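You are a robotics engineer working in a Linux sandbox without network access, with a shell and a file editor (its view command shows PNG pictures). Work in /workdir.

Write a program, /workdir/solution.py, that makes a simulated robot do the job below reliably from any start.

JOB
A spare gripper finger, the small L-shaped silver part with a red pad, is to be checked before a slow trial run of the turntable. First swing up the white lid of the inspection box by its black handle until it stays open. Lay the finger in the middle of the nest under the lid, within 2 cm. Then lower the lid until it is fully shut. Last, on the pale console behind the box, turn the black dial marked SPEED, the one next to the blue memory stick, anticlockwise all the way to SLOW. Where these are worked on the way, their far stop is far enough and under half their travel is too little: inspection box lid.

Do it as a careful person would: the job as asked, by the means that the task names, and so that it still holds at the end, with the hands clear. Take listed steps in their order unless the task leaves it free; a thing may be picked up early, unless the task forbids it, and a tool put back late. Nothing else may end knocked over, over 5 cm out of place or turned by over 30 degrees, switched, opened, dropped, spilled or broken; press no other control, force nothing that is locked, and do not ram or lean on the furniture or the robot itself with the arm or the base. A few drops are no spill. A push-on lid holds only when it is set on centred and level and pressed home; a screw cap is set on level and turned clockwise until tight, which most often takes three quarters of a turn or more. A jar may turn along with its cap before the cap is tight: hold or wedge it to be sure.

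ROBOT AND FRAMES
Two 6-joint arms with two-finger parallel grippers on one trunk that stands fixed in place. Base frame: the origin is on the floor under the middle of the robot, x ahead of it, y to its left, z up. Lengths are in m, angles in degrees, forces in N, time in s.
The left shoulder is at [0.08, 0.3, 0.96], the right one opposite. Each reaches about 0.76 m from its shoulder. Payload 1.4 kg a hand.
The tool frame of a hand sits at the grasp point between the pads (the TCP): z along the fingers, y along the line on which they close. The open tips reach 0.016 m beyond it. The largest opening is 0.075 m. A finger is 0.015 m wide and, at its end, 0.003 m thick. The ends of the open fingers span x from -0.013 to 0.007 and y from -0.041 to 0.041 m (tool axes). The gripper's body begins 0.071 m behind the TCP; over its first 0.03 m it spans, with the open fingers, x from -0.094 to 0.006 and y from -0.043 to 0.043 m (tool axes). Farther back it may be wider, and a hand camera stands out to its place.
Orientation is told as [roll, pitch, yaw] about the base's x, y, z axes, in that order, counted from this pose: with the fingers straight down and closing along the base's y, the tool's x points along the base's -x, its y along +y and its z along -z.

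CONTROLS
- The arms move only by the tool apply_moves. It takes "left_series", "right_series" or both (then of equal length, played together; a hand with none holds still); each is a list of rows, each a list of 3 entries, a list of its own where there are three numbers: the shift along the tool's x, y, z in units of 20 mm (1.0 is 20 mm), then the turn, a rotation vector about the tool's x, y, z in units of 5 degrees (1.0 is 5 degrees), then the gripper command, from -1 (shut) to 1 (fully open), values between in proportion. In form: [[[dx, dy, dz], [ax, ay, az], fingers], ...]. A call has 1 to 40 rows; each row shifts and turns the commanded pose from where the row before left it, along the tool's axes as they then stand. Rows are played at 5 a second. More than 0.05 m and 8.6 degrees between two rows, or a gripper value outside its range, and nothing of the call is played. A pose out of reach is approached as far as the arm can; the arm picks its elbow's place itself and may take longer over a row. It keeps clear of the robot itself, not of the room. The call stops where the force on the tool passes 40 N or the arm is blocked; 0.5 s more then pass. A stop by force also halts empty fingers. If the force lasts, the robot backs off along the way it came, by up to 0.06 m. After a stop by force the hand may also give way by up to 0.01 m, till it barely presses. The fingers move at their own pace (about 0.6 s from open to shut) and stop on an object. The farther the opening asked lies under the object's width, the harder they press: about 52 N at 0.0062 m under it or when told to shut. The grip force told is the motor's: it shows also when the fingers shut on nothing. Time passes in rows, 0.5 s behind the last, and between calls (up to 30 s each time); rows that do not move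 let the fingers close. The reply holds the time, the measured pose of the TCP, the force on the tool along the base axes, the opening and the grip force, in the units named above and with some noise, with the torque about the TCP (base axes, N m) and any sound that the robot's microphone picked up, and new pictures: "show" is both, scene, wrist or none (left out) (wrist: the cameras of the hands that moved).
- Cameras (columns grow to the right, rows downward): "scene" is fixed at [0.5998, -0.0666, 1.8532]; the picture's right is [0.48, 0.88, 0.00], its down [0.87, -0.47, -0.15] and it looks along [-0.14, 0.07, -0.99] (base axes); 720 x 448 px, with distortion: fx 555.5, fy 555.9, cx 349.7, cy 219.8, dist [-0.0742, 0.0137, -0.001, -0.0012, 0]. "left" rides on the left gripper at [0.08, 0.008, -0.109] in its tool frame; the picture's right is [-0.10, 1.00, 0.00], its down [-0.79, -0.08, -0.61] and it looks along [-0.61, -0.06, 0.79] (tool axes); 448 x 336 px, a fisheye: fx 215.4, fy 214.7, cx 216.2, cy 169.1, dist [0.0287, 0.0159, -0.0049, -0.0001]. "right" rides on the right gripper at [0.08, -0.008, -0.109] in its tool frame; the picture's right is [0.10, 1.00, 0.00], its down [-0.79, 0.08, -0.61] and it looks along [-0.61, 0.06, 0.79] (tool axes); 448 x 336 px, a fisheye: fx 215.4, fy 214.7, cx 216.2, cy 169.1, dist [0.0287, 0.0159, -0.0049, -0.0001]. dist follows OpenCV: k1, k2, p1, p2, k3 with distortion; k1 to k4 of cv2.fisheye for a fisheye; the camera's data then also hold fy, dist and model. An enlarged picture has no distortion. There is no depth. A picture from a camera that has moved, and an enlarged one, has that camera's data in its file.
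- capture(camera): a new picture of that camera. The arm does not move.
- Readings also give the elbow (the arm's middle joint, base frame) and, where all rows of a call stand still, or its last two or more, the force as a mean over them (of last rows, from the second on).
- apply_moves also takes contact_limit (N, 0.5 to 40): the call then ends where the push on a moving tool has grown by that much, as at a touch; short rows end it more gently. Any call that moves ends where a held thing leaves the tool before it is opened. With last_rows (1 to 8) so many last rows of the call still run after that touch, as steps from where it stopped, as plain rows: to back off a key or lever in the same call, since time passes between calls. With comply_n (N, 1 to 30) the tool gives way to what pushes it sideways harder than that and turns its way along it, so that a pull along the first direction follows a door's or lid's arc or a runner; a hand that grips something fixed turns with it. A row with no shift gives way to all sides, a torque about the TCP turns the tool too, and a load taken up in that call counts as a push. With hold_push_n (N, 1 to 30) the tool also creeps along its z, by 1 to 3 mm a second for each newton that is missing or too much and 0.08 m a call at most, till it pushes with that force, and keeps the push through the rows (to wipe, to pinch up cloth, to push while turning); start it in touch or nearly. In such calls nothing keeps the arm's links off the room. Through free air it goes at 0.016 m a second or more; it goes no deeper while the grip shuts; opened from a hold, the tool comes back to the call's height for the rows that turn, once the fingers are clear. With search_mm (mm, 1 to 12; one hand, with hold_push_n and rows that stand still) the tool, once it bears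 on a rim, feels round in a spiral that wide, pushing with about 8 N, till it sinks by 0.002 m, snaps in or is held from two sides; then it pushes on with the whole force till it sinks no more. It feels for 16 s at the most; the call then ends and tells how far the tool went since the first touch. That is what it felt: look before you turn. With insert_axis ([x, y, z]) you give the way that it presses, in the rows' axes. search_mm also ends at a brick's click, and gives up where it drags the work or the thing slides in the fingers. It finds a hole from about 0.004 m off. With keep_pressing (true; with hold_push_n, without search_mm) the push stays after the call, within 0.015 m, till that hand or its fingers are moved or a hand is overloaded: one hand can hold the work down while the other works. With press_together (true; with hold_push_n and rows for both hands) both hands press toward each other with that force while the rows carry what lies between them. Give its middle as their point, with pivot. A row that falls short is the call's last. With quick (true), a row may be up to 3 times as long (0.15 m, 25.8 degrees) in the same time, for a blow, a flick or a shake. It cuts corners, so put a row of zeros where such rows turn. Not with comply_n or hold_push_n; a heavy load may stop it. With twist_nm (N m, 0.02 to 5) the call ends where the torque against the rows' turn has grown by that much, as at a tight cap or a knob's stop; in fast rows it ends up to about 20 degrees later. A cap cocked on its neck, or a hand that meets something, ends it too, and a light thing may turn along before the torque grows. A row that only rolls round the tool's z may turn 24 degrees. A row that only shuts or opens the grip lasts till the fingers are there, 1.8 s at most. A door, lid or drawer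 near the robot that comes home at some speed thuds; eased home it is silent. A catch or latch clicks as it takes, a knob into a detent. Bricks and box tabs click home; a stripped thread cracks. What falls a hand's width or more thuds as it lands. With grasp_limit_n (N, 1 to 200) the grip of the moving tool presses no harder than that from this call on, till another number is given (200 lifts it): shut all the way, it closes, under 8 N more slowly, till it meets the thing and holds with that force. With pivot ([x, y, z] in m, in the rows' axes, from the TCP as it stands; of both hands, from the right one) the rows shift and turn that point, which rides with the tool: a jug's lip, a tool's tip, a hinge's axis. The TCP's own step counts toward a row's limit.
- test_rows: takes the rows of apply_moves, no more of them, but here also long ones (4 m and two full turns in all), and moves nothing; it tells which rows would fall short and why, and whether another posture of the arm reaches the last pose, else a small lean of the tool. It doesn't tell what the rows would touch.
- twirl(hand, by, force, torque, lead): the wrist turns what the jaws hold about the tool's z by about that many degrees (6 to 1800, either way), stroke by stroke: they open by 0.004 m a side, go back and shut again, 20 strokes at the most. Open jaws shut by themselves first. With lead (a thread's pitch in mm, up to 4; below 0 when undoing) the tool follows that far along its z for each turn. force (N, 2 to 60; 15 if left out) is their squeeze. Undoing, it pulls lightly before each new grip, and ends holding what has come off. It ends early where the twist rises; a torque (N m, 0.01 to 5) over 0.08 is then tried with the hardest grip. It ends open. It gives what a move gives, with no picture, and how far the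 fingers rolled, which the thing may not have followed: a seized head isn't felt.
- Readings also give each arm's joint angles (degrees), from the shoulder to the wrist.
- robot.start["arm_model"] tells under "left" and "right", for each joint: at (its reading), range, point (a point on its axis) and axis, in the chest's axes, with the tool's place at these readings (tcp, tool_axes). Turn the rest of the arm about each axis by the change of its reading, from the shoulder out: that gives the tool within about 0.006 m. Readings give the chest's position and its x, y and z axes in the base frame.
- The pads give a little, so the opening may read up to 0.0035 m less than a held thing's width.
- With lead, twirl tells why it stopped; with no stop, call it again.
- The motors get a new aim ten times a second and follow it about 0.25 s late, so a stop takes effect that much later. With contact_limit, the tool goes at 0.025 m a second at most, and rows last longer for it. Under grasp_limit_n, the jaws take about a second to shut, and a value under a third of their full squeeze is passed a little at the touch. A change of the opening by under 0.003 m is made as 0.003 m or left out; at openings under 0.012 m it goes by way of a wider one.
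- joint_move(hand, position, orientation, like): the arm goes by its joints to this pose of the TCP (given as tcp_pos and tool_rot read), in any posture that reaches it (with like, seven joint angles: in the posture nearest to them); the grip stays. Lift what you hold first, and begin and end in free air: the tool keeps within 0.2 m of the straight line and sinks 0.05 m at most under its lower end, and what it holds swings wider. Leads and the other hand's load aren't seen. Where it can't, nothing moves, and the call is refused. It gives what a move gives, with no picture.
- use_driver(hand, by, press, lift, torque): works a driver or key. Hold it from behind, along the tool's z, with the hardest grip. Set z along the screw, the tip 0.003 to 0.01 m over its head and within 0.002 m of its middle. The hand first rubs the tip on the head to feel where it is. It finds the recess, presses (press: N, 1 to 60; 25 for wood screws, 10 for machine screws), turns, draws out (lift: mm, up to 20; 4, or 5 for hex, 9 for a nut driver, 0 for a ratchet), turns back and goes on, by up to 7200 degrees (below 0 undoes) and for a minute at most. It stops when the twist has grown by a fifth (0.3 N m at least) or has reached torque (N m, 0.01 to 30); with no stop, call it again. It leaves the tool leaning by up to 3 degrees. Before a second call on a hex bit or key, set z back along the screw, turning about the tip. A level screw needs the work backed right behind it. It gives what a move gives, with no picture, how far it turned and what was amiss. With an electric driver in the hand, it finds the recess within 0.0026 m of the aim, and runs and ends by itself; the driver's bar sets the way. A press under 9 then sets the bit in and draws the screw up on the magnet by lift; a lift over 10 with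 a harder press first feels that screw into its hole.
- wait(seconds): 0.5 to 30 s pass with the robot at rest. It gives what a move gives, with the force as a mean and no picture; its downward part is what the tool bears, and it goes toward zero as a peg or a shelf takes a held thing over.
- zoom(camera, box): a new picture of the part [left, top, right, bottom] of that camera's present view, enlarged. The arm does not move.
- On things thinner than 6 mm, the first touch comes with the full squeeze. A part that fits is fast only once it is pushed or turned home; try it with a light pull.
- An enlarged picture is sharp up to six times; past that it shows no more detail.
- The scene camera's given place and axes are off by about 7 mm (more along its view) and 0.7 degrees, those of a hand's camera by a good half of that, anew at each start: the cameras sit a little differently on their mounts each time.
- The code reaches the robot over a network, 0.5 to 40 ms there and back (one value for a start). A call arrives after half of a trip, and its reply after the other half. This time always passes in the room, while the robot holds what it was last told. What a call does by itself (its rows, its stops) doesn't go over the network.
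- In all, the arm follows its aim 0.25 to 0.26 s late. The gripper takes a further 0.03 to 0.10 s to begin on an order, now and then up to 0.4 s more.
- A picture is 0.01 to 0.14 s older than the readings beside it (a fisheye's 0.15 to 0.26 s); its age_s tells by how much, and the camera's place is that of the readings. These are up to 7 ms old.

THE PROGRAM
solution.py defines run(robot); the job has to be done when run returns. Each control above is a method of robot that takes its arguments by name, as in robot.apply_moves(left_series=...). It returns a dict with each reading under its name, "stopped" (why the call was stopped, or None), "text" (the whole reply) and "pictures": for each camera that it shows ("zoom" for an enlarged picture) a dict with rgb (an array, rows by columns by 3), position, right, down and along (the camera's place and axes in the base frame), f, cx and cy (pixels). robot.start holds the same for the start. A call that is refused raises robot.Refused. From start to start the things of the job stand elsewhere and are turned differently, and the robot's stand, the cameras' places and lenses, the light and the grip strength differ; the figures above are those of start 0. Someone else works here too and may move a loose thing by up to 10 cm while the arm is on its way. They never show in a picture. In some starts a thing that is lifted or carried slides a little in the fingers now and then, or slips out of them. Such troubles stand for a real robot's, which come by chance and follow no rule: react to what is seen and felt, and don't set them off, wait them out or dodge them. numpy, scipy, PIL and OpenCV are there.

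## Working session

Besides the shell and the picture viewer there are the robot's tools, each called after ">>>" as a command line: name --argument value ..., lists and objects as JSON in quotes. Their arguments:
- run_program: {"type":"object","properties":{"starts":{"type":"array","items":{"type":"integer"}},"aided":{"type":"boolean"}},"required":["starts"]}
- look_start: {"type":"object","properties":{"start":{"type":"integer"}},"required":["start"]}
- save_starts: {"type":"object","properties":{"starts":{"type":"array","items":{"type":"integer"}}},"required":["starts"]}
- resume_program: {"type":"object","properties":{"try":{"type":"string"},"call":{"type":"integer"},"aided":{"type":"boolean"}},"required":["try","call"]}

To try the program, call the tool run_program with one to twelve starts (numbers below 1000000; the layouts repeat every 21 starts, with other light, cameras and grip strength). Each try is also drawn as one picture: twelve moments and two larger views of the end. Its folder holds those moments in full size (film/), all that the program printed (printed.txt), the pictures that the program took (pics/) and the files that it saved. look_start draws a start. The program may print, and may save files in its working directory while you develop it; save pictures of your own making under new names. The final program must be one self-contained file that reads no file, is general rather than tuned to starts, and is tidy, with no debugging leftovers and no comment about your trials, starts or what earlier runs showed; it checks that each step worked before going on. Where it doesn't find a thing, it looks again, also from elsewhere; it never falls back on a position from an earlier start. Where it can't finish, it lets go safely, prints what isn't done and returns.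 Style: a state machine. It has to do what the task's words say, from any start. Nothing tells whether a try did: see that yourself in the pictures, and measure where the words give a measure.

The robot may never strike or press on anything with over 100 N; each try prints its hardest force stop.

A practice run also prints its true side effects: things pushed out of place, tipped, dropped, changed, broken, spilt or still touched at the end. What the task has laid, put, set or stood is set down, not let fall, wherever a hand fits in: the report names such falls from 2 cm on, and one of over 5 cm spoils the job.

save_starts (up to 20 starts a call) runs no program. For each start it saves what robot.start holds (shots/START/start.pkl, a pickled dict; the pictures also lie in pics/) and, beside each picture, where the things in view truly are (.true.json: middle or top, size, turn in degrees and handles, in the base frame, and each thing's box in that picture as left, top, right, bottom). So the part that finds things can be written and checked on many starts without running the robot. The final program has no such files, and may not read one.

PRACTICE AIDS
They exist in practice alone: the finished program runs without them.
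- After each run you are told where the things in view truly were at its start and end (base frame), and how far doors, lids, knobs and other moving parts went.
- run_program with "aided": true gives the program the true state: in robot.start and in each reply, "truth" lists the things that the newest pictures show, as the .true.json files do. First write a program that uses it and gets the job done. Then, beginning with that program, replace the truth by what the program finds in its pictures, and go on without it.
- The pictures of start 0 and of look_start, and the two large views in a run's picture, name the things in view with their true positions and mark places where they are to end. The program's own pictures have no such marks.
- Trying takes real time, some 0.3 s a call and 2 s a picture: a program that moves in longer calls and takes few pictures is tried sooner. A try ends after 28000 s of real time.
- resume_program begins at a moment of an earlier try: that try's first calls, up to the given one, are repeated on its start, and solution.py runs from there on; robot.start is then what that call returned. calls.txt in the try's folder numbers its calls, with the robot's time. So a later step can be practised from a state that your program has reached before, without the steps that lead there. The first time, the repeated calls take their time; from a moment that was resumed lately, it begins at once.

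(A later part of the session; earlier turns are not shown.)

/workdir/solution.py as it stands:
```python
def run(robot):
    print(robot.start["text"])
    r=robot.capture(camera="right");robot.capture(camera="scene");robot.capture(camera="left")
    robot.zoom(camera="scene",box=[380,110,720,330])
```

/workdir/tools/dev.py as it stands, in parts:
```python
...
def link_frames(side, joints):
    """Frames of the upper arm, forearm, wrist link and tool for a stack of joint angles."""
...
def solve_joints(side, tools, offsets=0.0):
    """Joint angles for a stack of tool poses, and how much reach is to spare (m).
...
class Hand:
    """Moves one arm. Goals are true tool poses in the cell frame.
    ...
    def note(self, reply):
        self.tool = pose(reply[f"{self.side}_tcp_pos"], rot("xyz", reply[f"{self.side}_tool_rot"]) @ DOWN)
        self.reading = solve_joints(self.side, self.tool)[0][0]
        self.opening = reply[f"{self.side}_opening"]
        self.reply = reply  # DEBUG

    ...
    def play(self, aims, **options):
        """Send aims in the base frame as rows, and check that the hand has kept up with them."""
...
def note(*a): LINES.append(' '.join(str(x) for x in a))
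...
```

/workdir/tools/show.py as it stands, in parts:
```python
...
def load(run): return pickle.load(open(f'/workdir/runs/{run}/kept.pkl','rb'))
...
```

>>> resume_program --try "023_start312" --call 68

```text
start 312: the program ran to its end; ended at 219 s after 4 calls; force stops 2, the hardest at 40 N; side effects: none; picture: runs/024_start312/film.png
truly, at the start (base frame, m): inspection box lid middle [0.59, 0.066, 0.874], turned to -0.0 degrees (shut 0.0, open 95.0); gripper finger middle [0.737, 0.24, 0.808], turned -90.0 degrees; speed dial middle [0.582, -0.256, 0.872], turned to 50.0 degrees (shut 0.0, open 100.0); check button middle [0.54, 0.153, 0.831], slid to -0.0 (shut 0.0, open 0.003); memory stick middle [0.52, -0.256, 0.89], turned -180.0 degrees; save button middle [0.528, -0.145, 0.863], slid to -0.0 (shut 0.0, open 0.003); reset button middle [0.58, -0.145, 0.863], slid to -0.0 (shut 0.0, open 0.003); direction dial middle [0.664, -0.256, 0.872], turned to 0.0 degrees (shut 0.0, open 90.0); home button middle [0.632, -0.145, 0.863], slid to -0.0 (shut 0.0, open 0.003); socket screw middle [0.722, 0.145, 0.805], turned 68.0 degrees; socket screw middle [0.728, 0.078, 0.805], turned -112.0 degrees; start button middle [0.684, -0.145, 0.863], slid to -0.0 (shut 0.0, open 0.003); mode dial middle [0.741, -0.256, 0.872], turned to 0.0 degrees (shut 0.0, open 90.0)
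truly, at the end (base frame, m): inspection box lid middle [0.59, 0.066, 0.874], turned to -0.0 degrees (shut 0.0, open 95.0); speed dial middle [0.582, -0.256, 0.872], turned to 50.0 degrees (shut 0.0, open 100.0); memory stick middle [0.52, -0.256, 0.89], turned -180.0 degrees; direction dial middle [0.664, -0.256, 0.872], turned to 0.0 degrees (shut 0.0, open 90.0); reset button middle [0.58, -0.145, 0.863], slid to -0.0 (shut 0.0, open 0.003); home button middle [0.632, -0.145, 0.863], slid to -0.0 (shut 0.0, open 0.003); save button middle [0.528, -0.145, 0.863], slid to -0.0 (shut 0.0, open 0.003); start button middle [0.684, -0.145, 0.863], slid to -0.0 (shut 0.0, open 0.003); mode dial middle [0.741, -0.256, 0.872], turned to 0.0 degrees (shut 0.0, open 90.0); main switch middle [0.815, -0.256, 0.872], turned to 90.0 degrees (shut 0.0, open 90.0); emergency stop knob middle [0.864, -0.144, 0.891], slid to 0.0 (shut 0.0, open 0.008); check button middle [0.54, 0.153, 0.831], slid to -0.0 (shut 0.0, open 0.003); iron plate middle [0.815, -0.015, 0.816], turned -178.0 degrees; socket screw middle [0.728, 0.078, 0.805], turned -112.0 degrees; socket screw middle [0.722, 0.145, 0.805], turned 68.0 degrees; dust cap middle [0.935, -0.035, 0.813], turned -180.0 degrees
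truly, parts that move: inspection box lid turns from 0 (shut) to 95 (open) degrees: -0 at the start, -0 to 88 on the way, -0 at the end; speed dial turns from 0 (shut) to 100 (open) degrees: 50 at the start, 50 to 50 on the way, 50 at the end; check button slides from 0 (shut) to 3 (open) mm: -0 at the start, -0 to -0 on the way, -0 at the end; save button slides from 0 (shut) to 3 (open) mm: -0 at the start, -0 to -0 on the way, -0 at the end; reset button slides from 0 (shut) to 3 (open) mm: -0 at the start, -0 to -0 on the way, -0 at the end; direction dial turns from 0 (shut) to 90 (open) degrees: 0 at the start, 0 to 0 on the way, 0 at the end; home button slides from 0 (shut) to 3 (open) mm: -0 at the start, -0 to -0 on the way, -0 at the end; start button slides from 0 (shut) to 3 (open) mm: -0 at the start, -0 to -0 on the way, -0 at the end
clock: 218.6
left_tcp_pos: [0.2796, 0.2996, 0.9164]
left_tool_rot: [-0.1, -0.4, 0.1]
left_ft_force: [0.5, -0.4, -0.4]
left_wrist_torque: [-0.02, 0.01, -0.01]
left_opening: 0.075
left_grasp_force: 0.1
left_joint angles: [0.0, -0.2, 0.0, 119.4, 60.5, 89.9, 0.0]
left_elbow: [0.0791, 0.2998, 1.2241]
right_tcp_pos: [0.5864, -0.2156, 0.9895]
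right_tool_rot: [-17.4, 1.5, 120.0]
right_ft_force: [4.0, 1.5, 0.4]
right_wrist_torque: [0.12, -0.6, -0.05]
right_opening: 0.0748
right_grasp_force: 0.1
right_joint angles: [12.4, 45.0, 0.0, 42.5, 75.5, 86.2, -107.2]
right_elbow: [0.2621, -0.256, 1.147]
right joints allow a turn about the tool's z of: [20.0, -10.0]
chest position: [0.0001, 0.0, 0.9601]
chest axes: [[1.0, 0.0, 0.0], [0.0, 1.0, 0.0], [0.0, 0.0, 1.0]]
stops so far: 2, the hardest at 40 N
```

```bash
cd /workdir; ls runs/024_start312/pics; python - <<'E'
from PIL import Image
import glob
f=sorted(glob.glob('/workdir/runs/024_start312/pics/*.png'))[-4:]
ims=[Image.open(x) for x in f];print(f,[i.size for i in ims])
W=Image.new('RGB',(1440,900))
for k,i in enumerate(ims): W.paste(i,((k%2)*720,(k//2)*450))
W.save('/workdir/view/a.png')
E
python - <<'E'
import pickle
for s in (4,18,39):
    d=pickle.load(open(f'/workdir/shots/{s}/start.pkl','rb'))
    m=d['arm_model']['right']
    js=m['joints'] if isinstance(m,dict) and 'joints' in m else m
    print([ (j['at'],j['range']) for j in js] if isinstance(js,list) else js)
E
```

```text
091_right.json
091_right.png
092_scene.json
092_scene.png
093_left.json
093_left.png
094_zoom.json
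094_zoom.png
['/workdir/runs/024_start312/pics/091_right.png', '/workdir/runs/024_start312/pics/092_scene.png', '/workdir/runs/024_start312/pics/093_left.png', '/workdir/runs/024_start312/pics/094_zoom.png'] [(448, 336), (720, 448), (448, 336), (720, 450)]
{'at': [-0.26, 7.94, 0.0, 118.34, 53.56, 90.46, -0.23], 'range': [[-148.0, 173.0], [-88.0, 118.0], [0.0, 0.0], [2.0, 175.0], [-88.0, 88.0], [2.0, 178.0], [-118.0, 118.0]], 'point': [[0.06, -0.3, -0.0409], [0.08, -0.3001, 0.0], [0.08, -0.3001, 0.0], [0.1165, -0.3002, 0.2615], [0.3495, -0.3013, 0.1648], [0.3892, -0.3015, 0.0909], [0.3498, -0.3016, 0.0555]], 'axis': [[0.0, 0.0, 1.0], [0.0046, 1.0, 0.0], [0.0, 0.0, 0.0], [0.0046, 1.0, 0.0], [0.0046, 1.0, 0.0], [-1.0, 0.0046, -0.0026], [0.0026, -0.008, -1.0]], 'slides': [False, False, False, False, False, False, False], 'tcp': [0.3061, -0.3026, -0.0756], 'tool_axes': [[-1.0, 0.0005, -0.0026], [0.0005, 1.0, -0.008], [0.0026, -0.008, -1.0]]}
{'at': [-0.33, 6.35, 0.0, 118.6, 54.51, 89.6, -0.22], 'range': [[-148.0, 173.0], [-88.0, 118.0], [0.0, 0.0], [2.0, 175.0], [-88.0, 88.0], [2.0, 178.0], [-118.0, 118.0]], 'point': [[0.0601, -0.3, -0.0409], [0.0801, -0.3001, 0.0], [0.0801, -0.3001, 0.0], [0.1094, -0.3003, 0.2624], [0.3446, -0.3016, 0.1711], [0.3847, -0.3019, 0.0975], [0.3456, -0.3014, 0.0618]], 'axis': [[0.0002, 0.0, 1.0], [0.0058, 1.0, 0.0], [0.0, 0.0, 0.0], [0.0058, 1.0, 0.0], [0.0058, 1.0, 0.0], [-0.9999, 0.0058, -0.0091], [0.0092, 0.0069, -0.9999]], 'slides': [False, False, False, False, False, False, False], 'tcp': [0.3028, -0.3004, -0.0695], 'tool_axes': [[-1.0, 0.0019, -0.0092], [0.0018, 1.0, 0.007], [0.0092, 0.0069, -0.9999]]}
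{'at': [-0.38, 6.15, 0.0, 118.48, 54.36, 90.43, -0.21], 'range': [[-148.0, 173.0], [-88.0, 118.0], [0.0, 0.0], [2.0, 175.0], [-88.0, 88.0], [2.0, 178.0], [-118.0, 118.0]], 'point': [[0.0601, -0.3, -0.0409], [0.0801, -0.3001, 0.0], [0.0801, -0.3001, 0.0], [0.1084, -0.3003, 0.2625], [0.3441, -0.3019, 0.1726], [0.3849, -0.3021, 0.0993], [0.346, -0.3022, 0.0633]], 'axis': [[0.0002, 0.0, 1.0], [0.0066, 1.0, 0.0], [0.0, 0.0, 0.0], [0.0066, 1.0, 0.0], [0.0066, 1.0, 0.0], [-0.9998, 0.0066, -0.0175], [0.0175, -0.0076, -0.9998]], 'slides': [False, False, False, False, False, False, False], 'tcp': [0.3043, -0.303, -0.0684], 'tool_axes': [[-0.9998, 0.0029, -0.0175], [0.003, 1.0, -0.0075], [0.0175, -0.0076, -0.9998]]}
```

View /workdir/view/a.png

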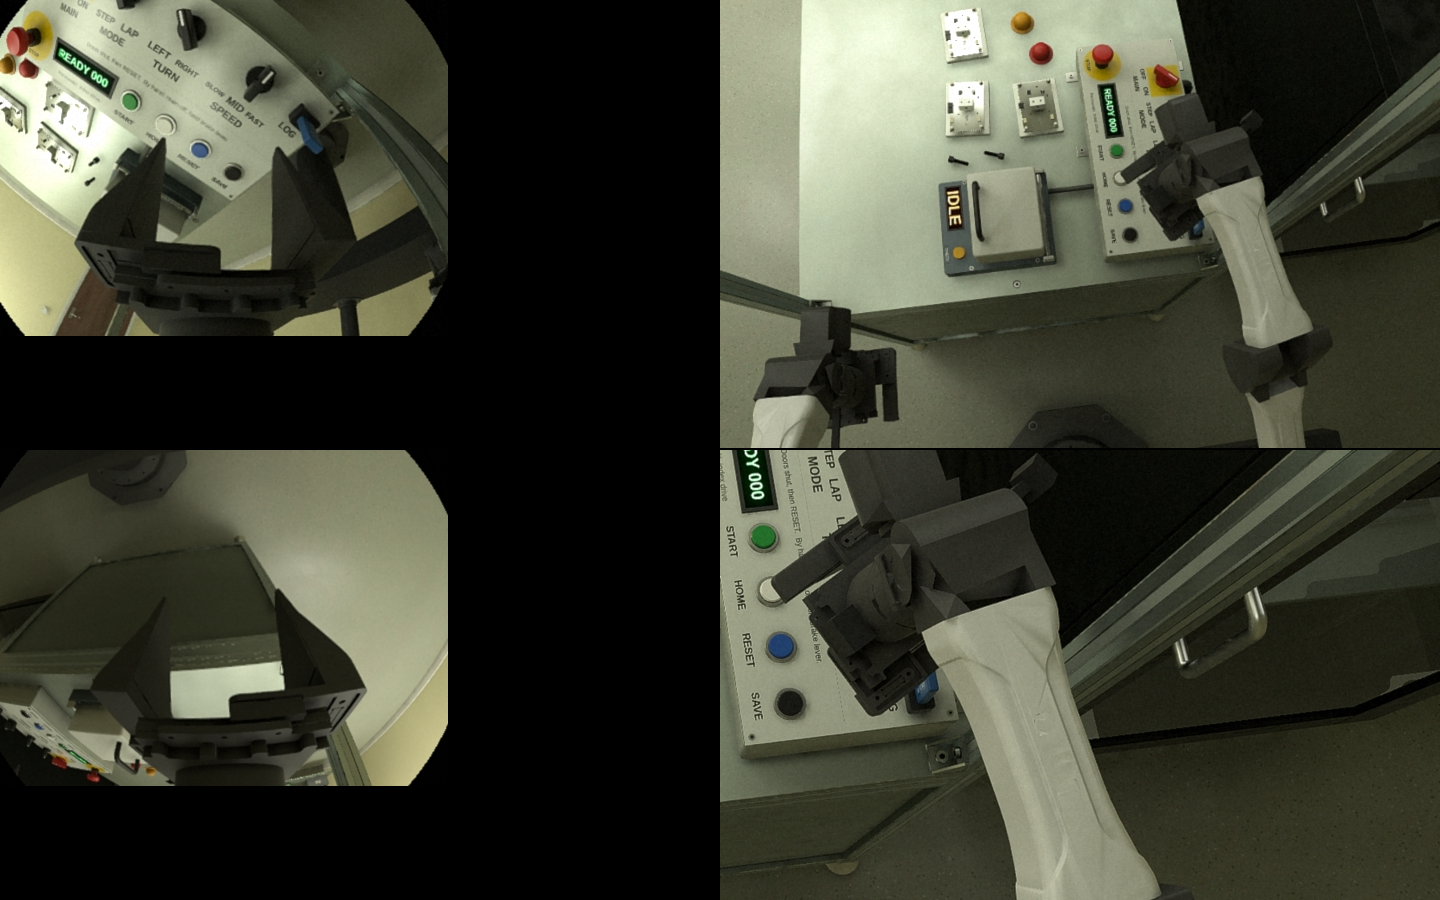

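```bash
cd /workdir; cat tools/dev.py > solution.py; cat >> solution.py <<'E'
def _run(robot):
    h=Hand.__new__(Hand);h.robot=robot;h.side='right';h.note(robot.start);h.grip=0.075
    aim=np.array([13,46,42,82,87,-107.]);h.aim=link_frames('right',aim)[3][0]
    def go(q):
        global cur
        way=np.linspace(solve_joints('right',h.aim)[0][0],q,8)[1:]
        try: h.play(link_frames('right',way)[3])
        except Trouble as t: print(t)
        r=h.reply;print(q,h.reading.round(1),r['right_ft_force'],r['right_wrist_torque'],[l[:150] for l in r['text'].split('\n') if 'reach' in l or 'leant' in l])
    for roll,op in ((-107,.075),(-107,0.03),(-50,.075),(0,.075)):
        h.grip=op
        for q4 in (62,72,77,82,86):
            go(np.array([20,36,55,q4,87,roll*1.]))
E
```

```text
(no output)
```

>>> resume_program --try "023_start312" --call 68

```text
start 312: the program ran to its end; ended at 258 s after 20 calls; force stops 0; side effects: none; picture: runs/025_start312/film.png
truly, at the start (base frame, m): inspection box lid middle [0.59, 0.066, 0.874], turned to -0.0 degrees (shut 0.0, open 95.0); gripper finger middle [0.737, 0.24, 0.808], turned -90.0 degrees; speed dial middle [0.582, -0.256, 0.872], turned to 50.0 degrees (shut 0.0, open 100.0); check button middle [0.54, 0.153, 0.831], slid to -0.0 (shut 0.0, open 0.003); memory stick middle [0.52, -0.256, 0.89], turned -180.0 degrees; save button middle [0.528, -0.145, 0.863], slid to -0.0 (shut 0.0, open 0.003); reset button middle [0.58, -0.145, 0.863], slid to -0.0 (shut 0.0, open 0.003); direction dial middle [0.664, -0.256, 0.872], turned to 0.0 degrees (shut 0.0, open 90.0); home button middle [0.632, -0.145, 0.863], slid to -0.0 (shut 0.0, open 0.003); socket screw middle [0.722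, 0.145, 0.805], turned 68.0 degrees; socket screw middle [0.728, 0.078, 0.805], turned -112.0 degrees; start button middle [0.684, -0.145, 0.863], slid to -0.0 (shut 0.0, open 0.003); mode dial middle [0.741, -0.256, 0.872], turned to 0.0 degrees (shut 0.0, open 90.0)
truly, at the end (base frame, m): inspection box lid middle [0.59, 0.066, 0.874], turned to -0.0 degrees (shut 0.0, open 95.0); speed dial middle [0.582, -0.256, 0.872], turned to 50.0 degrees (shut 0.0, open 100.0); memory stick middle [0.52, -0.256, 0.89], turned -180.0 degrees; save button middle [0.528, -0.145, 0.863], slid to -0.0 (shut 0.0, open 0.003); reset button middle [0.58, -0.145, 0.863], slid to -0.0 (shut 0.0, open 0.003); home button middle [0.632, -0.145, 0.863], slid to -0.0 (shut 0.0, open 0.003); direction dial middle [0.664, -0.256, 0.872], turned to 0.0 degrees (shut 0.0, open 90.0); start button middle [0.684, -0.145, 0.863], slid to -0.0 (shut 0.0, open 0.003); check button middle [0.54, 0.153, 0.831], slid to -0.0 (shut 0.0, open 0.003); mode dial middle [0.741, -0.256, 0.872], turned to 0.0 degrees (shut 0.0, open 90.0); main switch middle [0.815, -0.256, 0.872], turned to 90.0 degrees (shut 0.0, open 90.0); socket screw middle [0.728, 0.078, 0.805], turned -112.0 degrees; emergency stop knob middle [0.864, -0.144, 0.891], slid to 0.0 (shut 0.0, open 0.008); iron plate middle [0.815, -0.015, 0.816], turned -178.0 degrees
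truly, parts that move: inspection box lid turns from 0 (shut) to 95 (open) degrees: -0 at the start, -0 to -0 on the way, -0 at the end; speed dial turns from 0 (shut) to 100 (open) degrees: 50 at the start, 50 to 50 on the way, 50 at the end; check button slides from 0 (shut) to 3 (open) mm: -0 at the start, -0 to -0 on the way, -0 at the end; save button slides from 0 (shut) to 3 (open) mm: -0 at the start, -0 to -0 on the way, -0 at the end; reset button slides from 0 (shut) to 3 (open) mm: -0 at the start, -0 to -0 on the way, -0 at the end; direction dial turns from 0 (shut) to 90 (open) degrees: 0 at the start, 0 to 0 on the way, 0 at the end; home button slides from 0 (shut) to 3 (open) mm: -0 at the start, -0 to -0 on the way, -0 at the end; start button slides from 0 (shut) to 3 (open) mm: -0 at the start, -0 to -0 on the way, -0 at the end
[  20.   36.   55.   62.   87. -107.] [  19.    35.7   54.5   62.4   86.5 -107.1] [0.7, -0.5, -1.3] [0.0, 0.01, 0.03] []
[  20.   36.   55.   72.   87. -107.] [  19.2   34.8   55.6   70.8   86.5 -107.1] [4.6, 1.1, 0.9] [0.01, -0.01, 0.03] []
[  20.   36.   55.   77.   87. -107.] [  19.2   34.3   55.9   75.9   86.5 -107.1] [-5.4, -2.8, -3.0] [0.01, -0.06, 0.0] []
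[  20.   36.   55.   82.   87. -107.] [  19.1   34.3   55.7   78.9   86.4 -107.4] [3.9, 1.4, 1.5] [0.08, -0.2, 0.05] []
[  20.   36.   55.   86.   87. -107.] [  19.1   34.1   56.3   79.1   86.5 -107.4] [-10.0, -3.5, -8.4] [0.25, -0.77, -0.01] []
[  20.   36.   55.   62.   87. -107.] [  19.1   34.3   55.4   61.9   86.3 -107.2] [5.5, 3.4, 2.4] [-0.05, 0.04, 0.04] []
[  20.   36.   55.   72.   87. -107.] [  19.2   34.4   55.5   71.1   86.4 -107.2] [-3.2, -0.7, -1.7] [0.12, -0.07, 0.02] []
[  20.   36.   55.   77.   87. -107.] [  19.2   34.2   55.6   76.2   86.2 -107.2] [-3.8, -1.9, -2.5] [0.01, -0.02, 0.01] []
[  20.   36.   55.   82.   87. -107.] [  19.1   34.1   56.2   79.2   86.4 -107.1] [-4.8, -2.0, -4.8] [0.11, -0.29, -0.06] []
[  20.   36.   55.   86.   87. -107.] [  19.3   34.    55.6   79.3   86.4 -107.1] [6.6, 1.2, 1.1] [0.21, -0.61, -0.04] []
[ 20.  36.  55.  62.  87. -50.] [ 19.2  34.   54.9  62.1  86.4 -50.4] [6.1, 1.4, 3.1] [-0.03, 0.07, 0.08] []
[ 20.  36.  55.  72.  87. -50.] [ 19.2  34.3  55.2  71.3  86.2 -50.3] [3.9, 1.6, 2.6] [0.06, 0.06, 0.04] []
[ 20.  36.  55.  77.  87. -50.] [ 19.1  34.5  54.3  76.4  86.  -50.3] [-2.5, -1.3, -2.7] [-0.1, -0.11, -0.02] []
[ 20.  36.  55.  82.  87. -50.] [ 19.4  34.4  54.4  79.   86.3 -50.4] [-4.0, -1.3, -3.0] [0.17, -0.37, 0.05] []
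[ 20.  36.  55.  86.  87. -50.] [ 19.3  34.5  54.8  79.3  86.2 -50.3] [3.7, 1.8, -0.3] [0.27, -0.69, 0.02] []
[20. 36. 55. 62. 87.  0.] [19.2 34.4 54.4 62.7 86.5 -0.4] [-9.9, -3.7, -6.0] [-0.03, -0.04, 0.05] []
[20. 36. 55. 72. 87.  0.] [19.3 34.5 54.4 71.7 86.3 -0.1] [3.8, 1.3, 2.4] [0.05, -0.01, 0.01] []
[20. 36. 55. 77. 87.  0.] [19.3 34.5 54.9 76.4 86.5 -0.2] [2.1, 1.6, 0.0] [-0.02, -0.04, -0.02] []
[20. 36. 55. 82. 87.  0.] [19.4 34.4 54.4 79.1 86.5 -0.3] [2.7, 1.1, -0.2] [0.12, -0.31, -0.03] []
[20. 36. 55. 86. 87.  0.] [19.4 34.4 55.  79.3 86.6 -0.2] [0.0, -0.3, -3.6] [0.29, -0.74, 0.02] []
```

```bash
cd /workdir/runs; for s in 311 313 315; do echo == $s; sed -n '/FIND_FINGER/,/SHUT_LID/p' 023_start$s/log.txt | cut -c1-200 | grep -v "^ *\[\|look left"; done; grep -h "travel" 023*/log.txt | awk -F'[][]' '{print $2}' | awk '{printf "%.0f ", sqrt($1*$1+$2*$2+$3*$3)}'; echo; grep -h "swung\|THUD" 023*/log.txt | cut -c1-150
```

```text
== 311
FIND_FINGER 74.9 11.2
   tile [0.04 0.22 0.8 ] share 0.00 None
   tile [0.1  0.16 0.8 ] share 0.49 [122.1 144.7 808. ] yaw 0 up 1
TAKE_FINGER 81.4 11.2
  plan left 1.9778010393937713 (0.03, 0.052, 'hd 10 pitch 20', 'hd -80 pitch 20')
      travel [-0.  -1.5 -2.3] [ 0.2  0.7 -0.8  0.7  0.1 -0.1] [-1.  1. -1.  1.  1. -1.]
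   close share 0.49 [120.8 145.6 809.4] yaw 1 up 1
      approach [-0.2  0.8  0.1] [0.7, -0.7, 1.8]
   at finger t 101.3 at [ 94.7 145.5 821.9] hd 11 pitch 20 aim-tool [-2. -2. -8.] F [0.7, -0.7, 1.8] T [-0.05, 0.08, -0.03] open 0.0508 gf 0.0 []
   gripped t 103.2 at [ 94.3 147.1 819.6] hd 11 pitch 20 aim-tool [-0. -3. -6.] F [1.3, 0.0, 0.8] T [0.04, 0.12, 0.01] open 0.031 gf 26.8 []
LAY_FINGER 103.2 11.2
TEXT left 104.8 ['stopped in row 5 (left hand): the held thing left the tool; the commanded pose is now the measured one'] [ 6. -0.  8.] [-0.  1.  0.] [-57.  42.  75.  41.  90.  -3.]
TROUBLE the left arm stopped short (stopped in row 5 (left hand): the held thing left the tool; the commanded pose is now the measured one)
FIND_FINGER 111.2 11.2
   tile [0.12 0.14 0.8 ] share 0.48 [116.2 144.5 808. ] yaw -6 up 1
TAKE_FINGER 119.9 11.2
  plan left 2.989234103455322 (0.012, 0.034, 'hd -6 pitch 30', 'hd -60 pitch 30')
      travel [-0.4  1.   2.4] [-0.3 -0.3  0.   0.2 -0.5 -0.2] [-1.  1.  1. -1.  1. -1.]
   close share 0.42 [115.3 145.7 808.7] yaw -5 up 1
      approach [0.2 0.1 0.4] [-0.6, -0.5, 1.1]
   at finger t 144.6 at [113.4 155.  821.5] hd -6 pitch 30 aim-tool [-1. -3. -8.] F [-0.6, -0.5, 1.1] T [-0.03, 0.01, -0.08] open 0.0338 gf 0.0 []
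   gripped t 146.4 at [113.  154.7 818.5] hd -5 pitch 30 aim-tool [-1. -2. -5.] F [-0.8, -0.9, 1.0] T [-0.01, 0.08, -0.01] open 0.013 gf 26.4 []
LAY_FINGER 146.4 11.2
   lifted t 148.1 at [111.4 154.1 852.9] hd -5 pitch 30 aim-tool [2. 1. 8.] F [0.2, -0.5, -2.8] T [0.01, -0.02, -0.02] open 0.013 gf 26.5 []
   carried t 151.9 at [  7.1  13.7 861.2] hd -60 pitch 30 aim-tool [ 0. -2.  4.] F [1.7, 4.3, -0.9] T [0.06, -0.02, 0.03] open 0.0126 gf 26.1 []
      settle [-2.5 -0.  -1.5] [-3.2, -2.9, -0.8]
      settle [ 0.8 -0.6  0.2] [-2.4, -1.4, 0.1]
   down t 158.0 at [  7.5  11.7 847.8] hd -59 pitch 30 aim-tool [ -4.  -1. -16.] F [-0.4, 0.6, 6.7] T [-0.11, 0.27, 0.02] open 0.0126 gf 26.0 []
FIND_FINGER 161.1 11.2
   tile [0.  0.  0.8] share 0.45 [  3.5   2.3 831.8] yaw -58 up 1
SHUT_LID 169.2 11.2
== 313
FIND_FINGER 69.5 7.1
   tile [0.04 0.22 0.8 ] share 0.51 [ 46.1 210.7 807.9] yaw 0 up 1
TAKE_FINGER 77.8 7.1
  plan left 3.1474071669790944 (0.03, 0.052, 'hd 0 pitch 43', 'hd -60 pitch 43')
      travel [ 1.5  0.8 -2.4] [ 0.1  0.9 -1.3  0.8  0.3 -0.5] [-1.  1. -1. -1.  1. -1.]
   close share 0.39 [ 41.7 212.7 810.2] yaw 1 up 1
      approach [ 8.9  0.5 11.7] [1.9, 1.4, 4.4]
TROUBLE something is in the left hand's way
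ODD left 98.1 [] [24. -2. 10.] [-0.  4.  0.] [-2. 49. 72. 15. 91.  2.]
FIND_FINGER 98.1 7.1
   tile [0.04 0.22 0.8 ] share 0.49 [ 15.9 173.9 808.1] yaw -2 up 1
TAKE_FINGER 103.3 7.1
  plan left 3.047171237787726 (0.03, 0.052, 'hd -2 pitch 43', 'hd -60 pitch 43')
      travel [-3.   3.3 -6. ] [-0.3  0.4  0.2  0.4  0.3 -0.1] [ 1.  1. -1. -1.  1.  1.]
   close share 0.41 [ 12.7 175.3 810.4] yaw -1 up 1
      approach [-0.7  0.7  1.8] [-0.3, 0.7, 1.9]
      settle [ 0.3 -0.1 -2. ] [-3.2, 0.6, 1.4]
      settle [ 1.4 -1.6  0.9] [4.1, 0.2, -1.2]
      settle [-2.5  0.1 -1.9] [-2.1, 0.7, -2.4]
      settle [2.3 0.7 2.1] [-3.1, -1.0, 1.0]
   at finger t 124.6 at [-14.4 176.6 824.2] hd -1 pitch 44 aim-tool [ 1.  1. -5.] F [-3.1, -1.0, 1.0] T [-0.03, 0.08, 0.02] open 0.0513 gf 0.1 []
   gripped t 126.5 at [-13.3 176.4 824.6] hd -1 pitch 44 aim-tool [-0.  1. -5.] F [-5.3, -0.1, 0.8] T [-0.03, -0.04, -0.03] open 0.029 gf 28.1 []
LAY_FINGER 126.5 7.1
   lifted t 128.0 at [-15.5 176.4 854.8] hd -1 pitch 43 aim-tool [2. 1. 9.] F [-0.6, -0.2, -1.6] T [0.01, -0.03, -0.01] open 0.029 gf 28.1 []
   carried t 131.6 at [-11.3  20.7 863.5] hd -60 pitch 43 aim-tool [-2. -2. -6.] F [-4.7, 1.0, -0.3] T [0.02, 0.0, 0.04] open 0.029 gf 28.4 []
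      settle [ 1.  -0.2  3.5] [10.0, -0.2, -0.1]
      settle [-0.9 -0.4 -3.7] [7.7, -1.1, -0.2]
      settle [-0.1 -0.4  1.1] [3.4, 0.1, -1.0]
   down t 138.6 at [-11.1  20.3 846. ] hd -60 pitch 44 aim-tool [ -3.   1. -12.] F [-1.2, -0.5, 1.0] T [0.07, 0.13, 0.05] open 0.029 gf 28.4 []
FIND_FINGER 141.7 7.1
   tile [0.  0.  0.8] share 0.41 [  3.7  -4.3 831.8] yaw -61 up 1
SHUT_LID 147.4 7.1
== 315
FIND_FINGER 12.3 71.8
   tile [0.04 0.22 0.8 ] share 0.46 [108.  251.3 808. ] yaw 0 up 1
TAKE_FINGER 12.3 80.5
      travel [ 2.  -0.8 -5.4] [ 0.1  1.  -0.7  0.   0.2 -0.2] [ 1.  1. -1. -1. -1. -1.]
  plan left 2.0370015679804743 (0.03, 0.052, 'hd 0 pitch 40', 'hd -70 pitch 40')
      travel [-3.  -2.3 -2.1] [ 0.2 -0.   0.2  0.5 -0.   0.3] [-1.  1.  1. -1.  1.  1.]
   close share 0.49 [108.9 249.7 808.1] yaw 0 up 1
      approach [-0.9  1.6 -1.3] [-0.2, -0.4, 1.2]
      settle [-0.5  0.3 -1.4] [-7.9, 0.5, 0.9]
   at finger t 108.1 at [ 79.4 249.8 818.6] hd 0 pitch 40 aim-tool [-1. -1. -7.] F [-7.9, 0.5, 0.9] T [0.04, -0.03, -0.05] open 0.052 gf 0.0 []
   gripped t 110.0 at [ 80.  249.3 819.5] hd 0 pitch 40 aim-tool [-2. -1. -7.] F [-3.1, 0.3, 0.7] T [0.07, 0.01, -0.01] open 0.029 gf 30.6 []
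LAY_FINGER 110.0 80.5
   lifted t 111.1 at [ 74.9 249.  824.7] hd 0 pitch 38 aim-tool [ 2. -1.  9.] F [-0.4, 0.6, -3.4] T [0.0, -0.03, -0.03] open 0.029 gf 30.8 []
ODD left 115.8 ['stopped in row 17 (left hand): the held thing left the tool; the commanded pose is now the measured one'] [ 13.  42. -37.] [-11.  -2. -10.] [ 17.  51.  62.  32.  66. -28.]
TROUBLE the left arm stopped short (stopped in row 17 (left hand): the held thing left the tool; the commanded pose is now the measured one)
FIND_FINGER 119.2 80.5
   tile [0.04 0.04 0.8 ] share 0.48 [ 42.   81.5 836.2] yaw -50 up 1
TAKE_FINGER 124.4 80.5
  plan left 4.2481086591013915 (0.03, 0.052, 'hd -50 pitch 35', 'hd -60 pitch 35')
      travel [-0.8  1.5 -5.9] [-0.1  0.6 -0.   0.2 -0.   0.2] [ 1.  1. -1. -1. -1. -1.]
   close share 0.43 [ 41.3  81.4 837.7] yaw -50 up 1
      approach [-0.4 -0.5 -1.5] [5.5, -1.0, 2.2]
   at finger t 164.2 at [ 22.7 102.6 848.5] hd -50 pitch 35 aim-tool [-3. -2. -9.] F [5.5, -1.0, 2.2] T [0.08, 0.09, -0.02] open 0.0522 gf 0.1 []
   gripped t 166.2 at [ 23.2 100.8 846.7] hd -50 pitch 35 aim-tool [-3. -0. -7.] F [-2.6, 0.4, 1.1] T [0.01, -0.07, -0.06] open 0.0294 gf 30.6 []
LAY_FINGER 166.2 80.5
   lifted t 167.3 at [ 22.5 100.4 856.8] hd -50 pitch 35 aim-tool [ 1. -3.  9.] F [1.1, 0.2, -1.1] T [0.04, -0.04, -0.04] open 0.0294 gf 30.1 []
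   carried t 169.6 at [-14.7  19.4 858.9] hd -60 pitch 35 aim-tool [-2. -2. -6.] F [-13.3, 6.2, -2.4] T [0.01, -0.05, 0.1] open 0.0294 gf 30.8 []
   down t 173.7 at [-13.   18.3 840.6] hd -60 pitch 35 aim-tool [ -5.  -0. -11.] F [-0.3, -0.3, 2.2] T [0.04, 0.07, 0.07] open 0.0294 gf 30.5 []
FIND_FINGER 176.8 80.5
   tile [0.  0.  0.8] share 0.46 [  0.9  -5.  831.8] yaw -58 up 1
SHUT_LID 182.5 80.5
2 3 2 3 3 2 3 4 1 4 2 2 3 2 5 7 6 4 3 17 28 15 4 3 2 3 7 6 1 5 3 8 7 2 1 4 6 3 1 2 1 2 4 3 2 1 4 6 4 6 6 1 2 2 3 2 2 1 2 5 2 5 3 2 1 4 1 5 5 7 5 9 3 3 6 8 5 1 1 1 6 3 4 3 6 4 3 5 
   swung 94.3 t 57.5 at [   8.6 -155.4  933. ] hd 3 pitch 11 aim-tool [ 6. -5. -7.] F [-5.4, 0.3, 3.1] T [-0.18, 0.06, -0.19] open 0.0101 gf 17.1 []
THUD 223.0
   swung -2.1 t 223.0 at [ 12.3  42.1 917.1] hd -0 pitch 64 aim-tool [ -5.  -1. -11.] F [-1.2, -4.5, 5.1] T [0.0, 0.17, 0.2] open 0.0097 gf 29.9 ['hea
   swung 88.5 t 50.7 at [   1.5 -145.8  942. ] hd 13 pitch 11 aim-tool [  9. -17. -20.] F [-4.7, -0.4, 5.7] T [-0.13, 0.32, 0.02] open 0.01 gf 22.1 []
   swung -2.3 t 178.4 at [  8.6  42.5 916.9] hd 0 pitch 60 aim-tool [  1.   3. -12.] F [-7.0, -8.4, 2.0] T [0.11, 0.01, 0.11] open 0.01 gf 17.8 []
   swung 92.8 t 50.8 at [ -20.  -158.9  941.9] hd 176 pitch -8 aim-tool [ -1.  -4. -17.] F [-3.4, 5.8, 3.8] T [-0.02, 0.17, 0.08] open 0.0099 gf 19.3 
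   swung -1.9 t 199.0 at [-12.4  39.5 915.8] hd 1 pitch 85 aim-tool [  2.   5. -12.] F [-9.7, -0.2, 6.1] T [0.16, 0.11, 0.25] open 0.0099 gf 30.2 []
   swung 95.4 t 56.7 at [   7.2 -158.   932. ] hd -1 pitch 11 aim-tool [  1.  -5. -10.] F [0.8, 3.2, 0.9] T [-0.02, -0.06, 0.07] open 0.0098 gf 19.6 [
   swung 0.0 t 181.9 at [ 10.   38.7 920.8] hd -1 pitch 63 aim-tool [ -1.   5. -15.] F [-8.9, -8.3, 1.4] T [0.26, -0.05, 0.15] open 0.0098 gf 30.4 []
   swung 95.7 t 52.3 at [  11.2 -159.5  932.4] hd -0 pitch 11 aim-tool [ -3.  -4. -11.] F [3.5, 2.9, 1.4] T [-0.12, 0.2, -0.12] open 0.0099 gf 19.6 []
   swung 0.6 t 230.1 at [ 10.1  38.4 922.2] hd -1 pitch 63 aim-tool [ -1.   5. -16.] F [-4.3, -4.3, 1.8] T [0.15, 0.03, 0.1] open 0.0099 gf 21.1 []
   swung 94.8 t 49.7 at [  15.1 -157.6  933.6] hd 2 pitch 12 aim-tool [ -7.  -6. -12.] F [4.9, 4.6, 2.6] T [-0.2, 0.37, -0.23] open 0.0099 gf 19.5 []
THUD 169.1
   swung -0.4 t 169.1 at [ 10.4  39.1 919.8] hd -1 pitch 65 aim-tool [ -2.   5. -14.] F [-7.8, -7.4, 2.1] T [0.26, -0.09, 0.22] open 0.0099 gf 18.2 ['
   swung 93.2 t 46.5 at [ -19.5 -160.2  942.1] hd 175 pitch -8 aim-tool [ -2.  -3. -17.] F [-5.2, 4.2, 4.1] T [0.01, 0.22, 0.16] open 0.0097 gf 20.6 [
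   swung -2.1 t 164.0 at [-20.6  39.5 915.3] hd -0 pitch 85 aim-tool [ -1.   5. -12.] F [-0.5, -0.9, 1.8] T [0.24, 0.08, 0.26] open 0.0097 gf 32.1 []
   swung 93.9 t 50.3 at [   1.5 -160.5  939.7] hd 2 pitch 11 aim-tool [ -2.  -3. -19.] F [0.3, 1.6, 3.4] T [0.02, 0.33, 0.0] open 0.0099 gf 20.7 []
   swung -1.9 t 169.2 at [  8.7  42.2 917.7] hd -0 pitch 59 aim-tool [ -0.   3. -13.] F [-9.5, -7.8, 1.2] T [0.17, -0.08, 0.09] open 0.0099 gf 17.1 []
```

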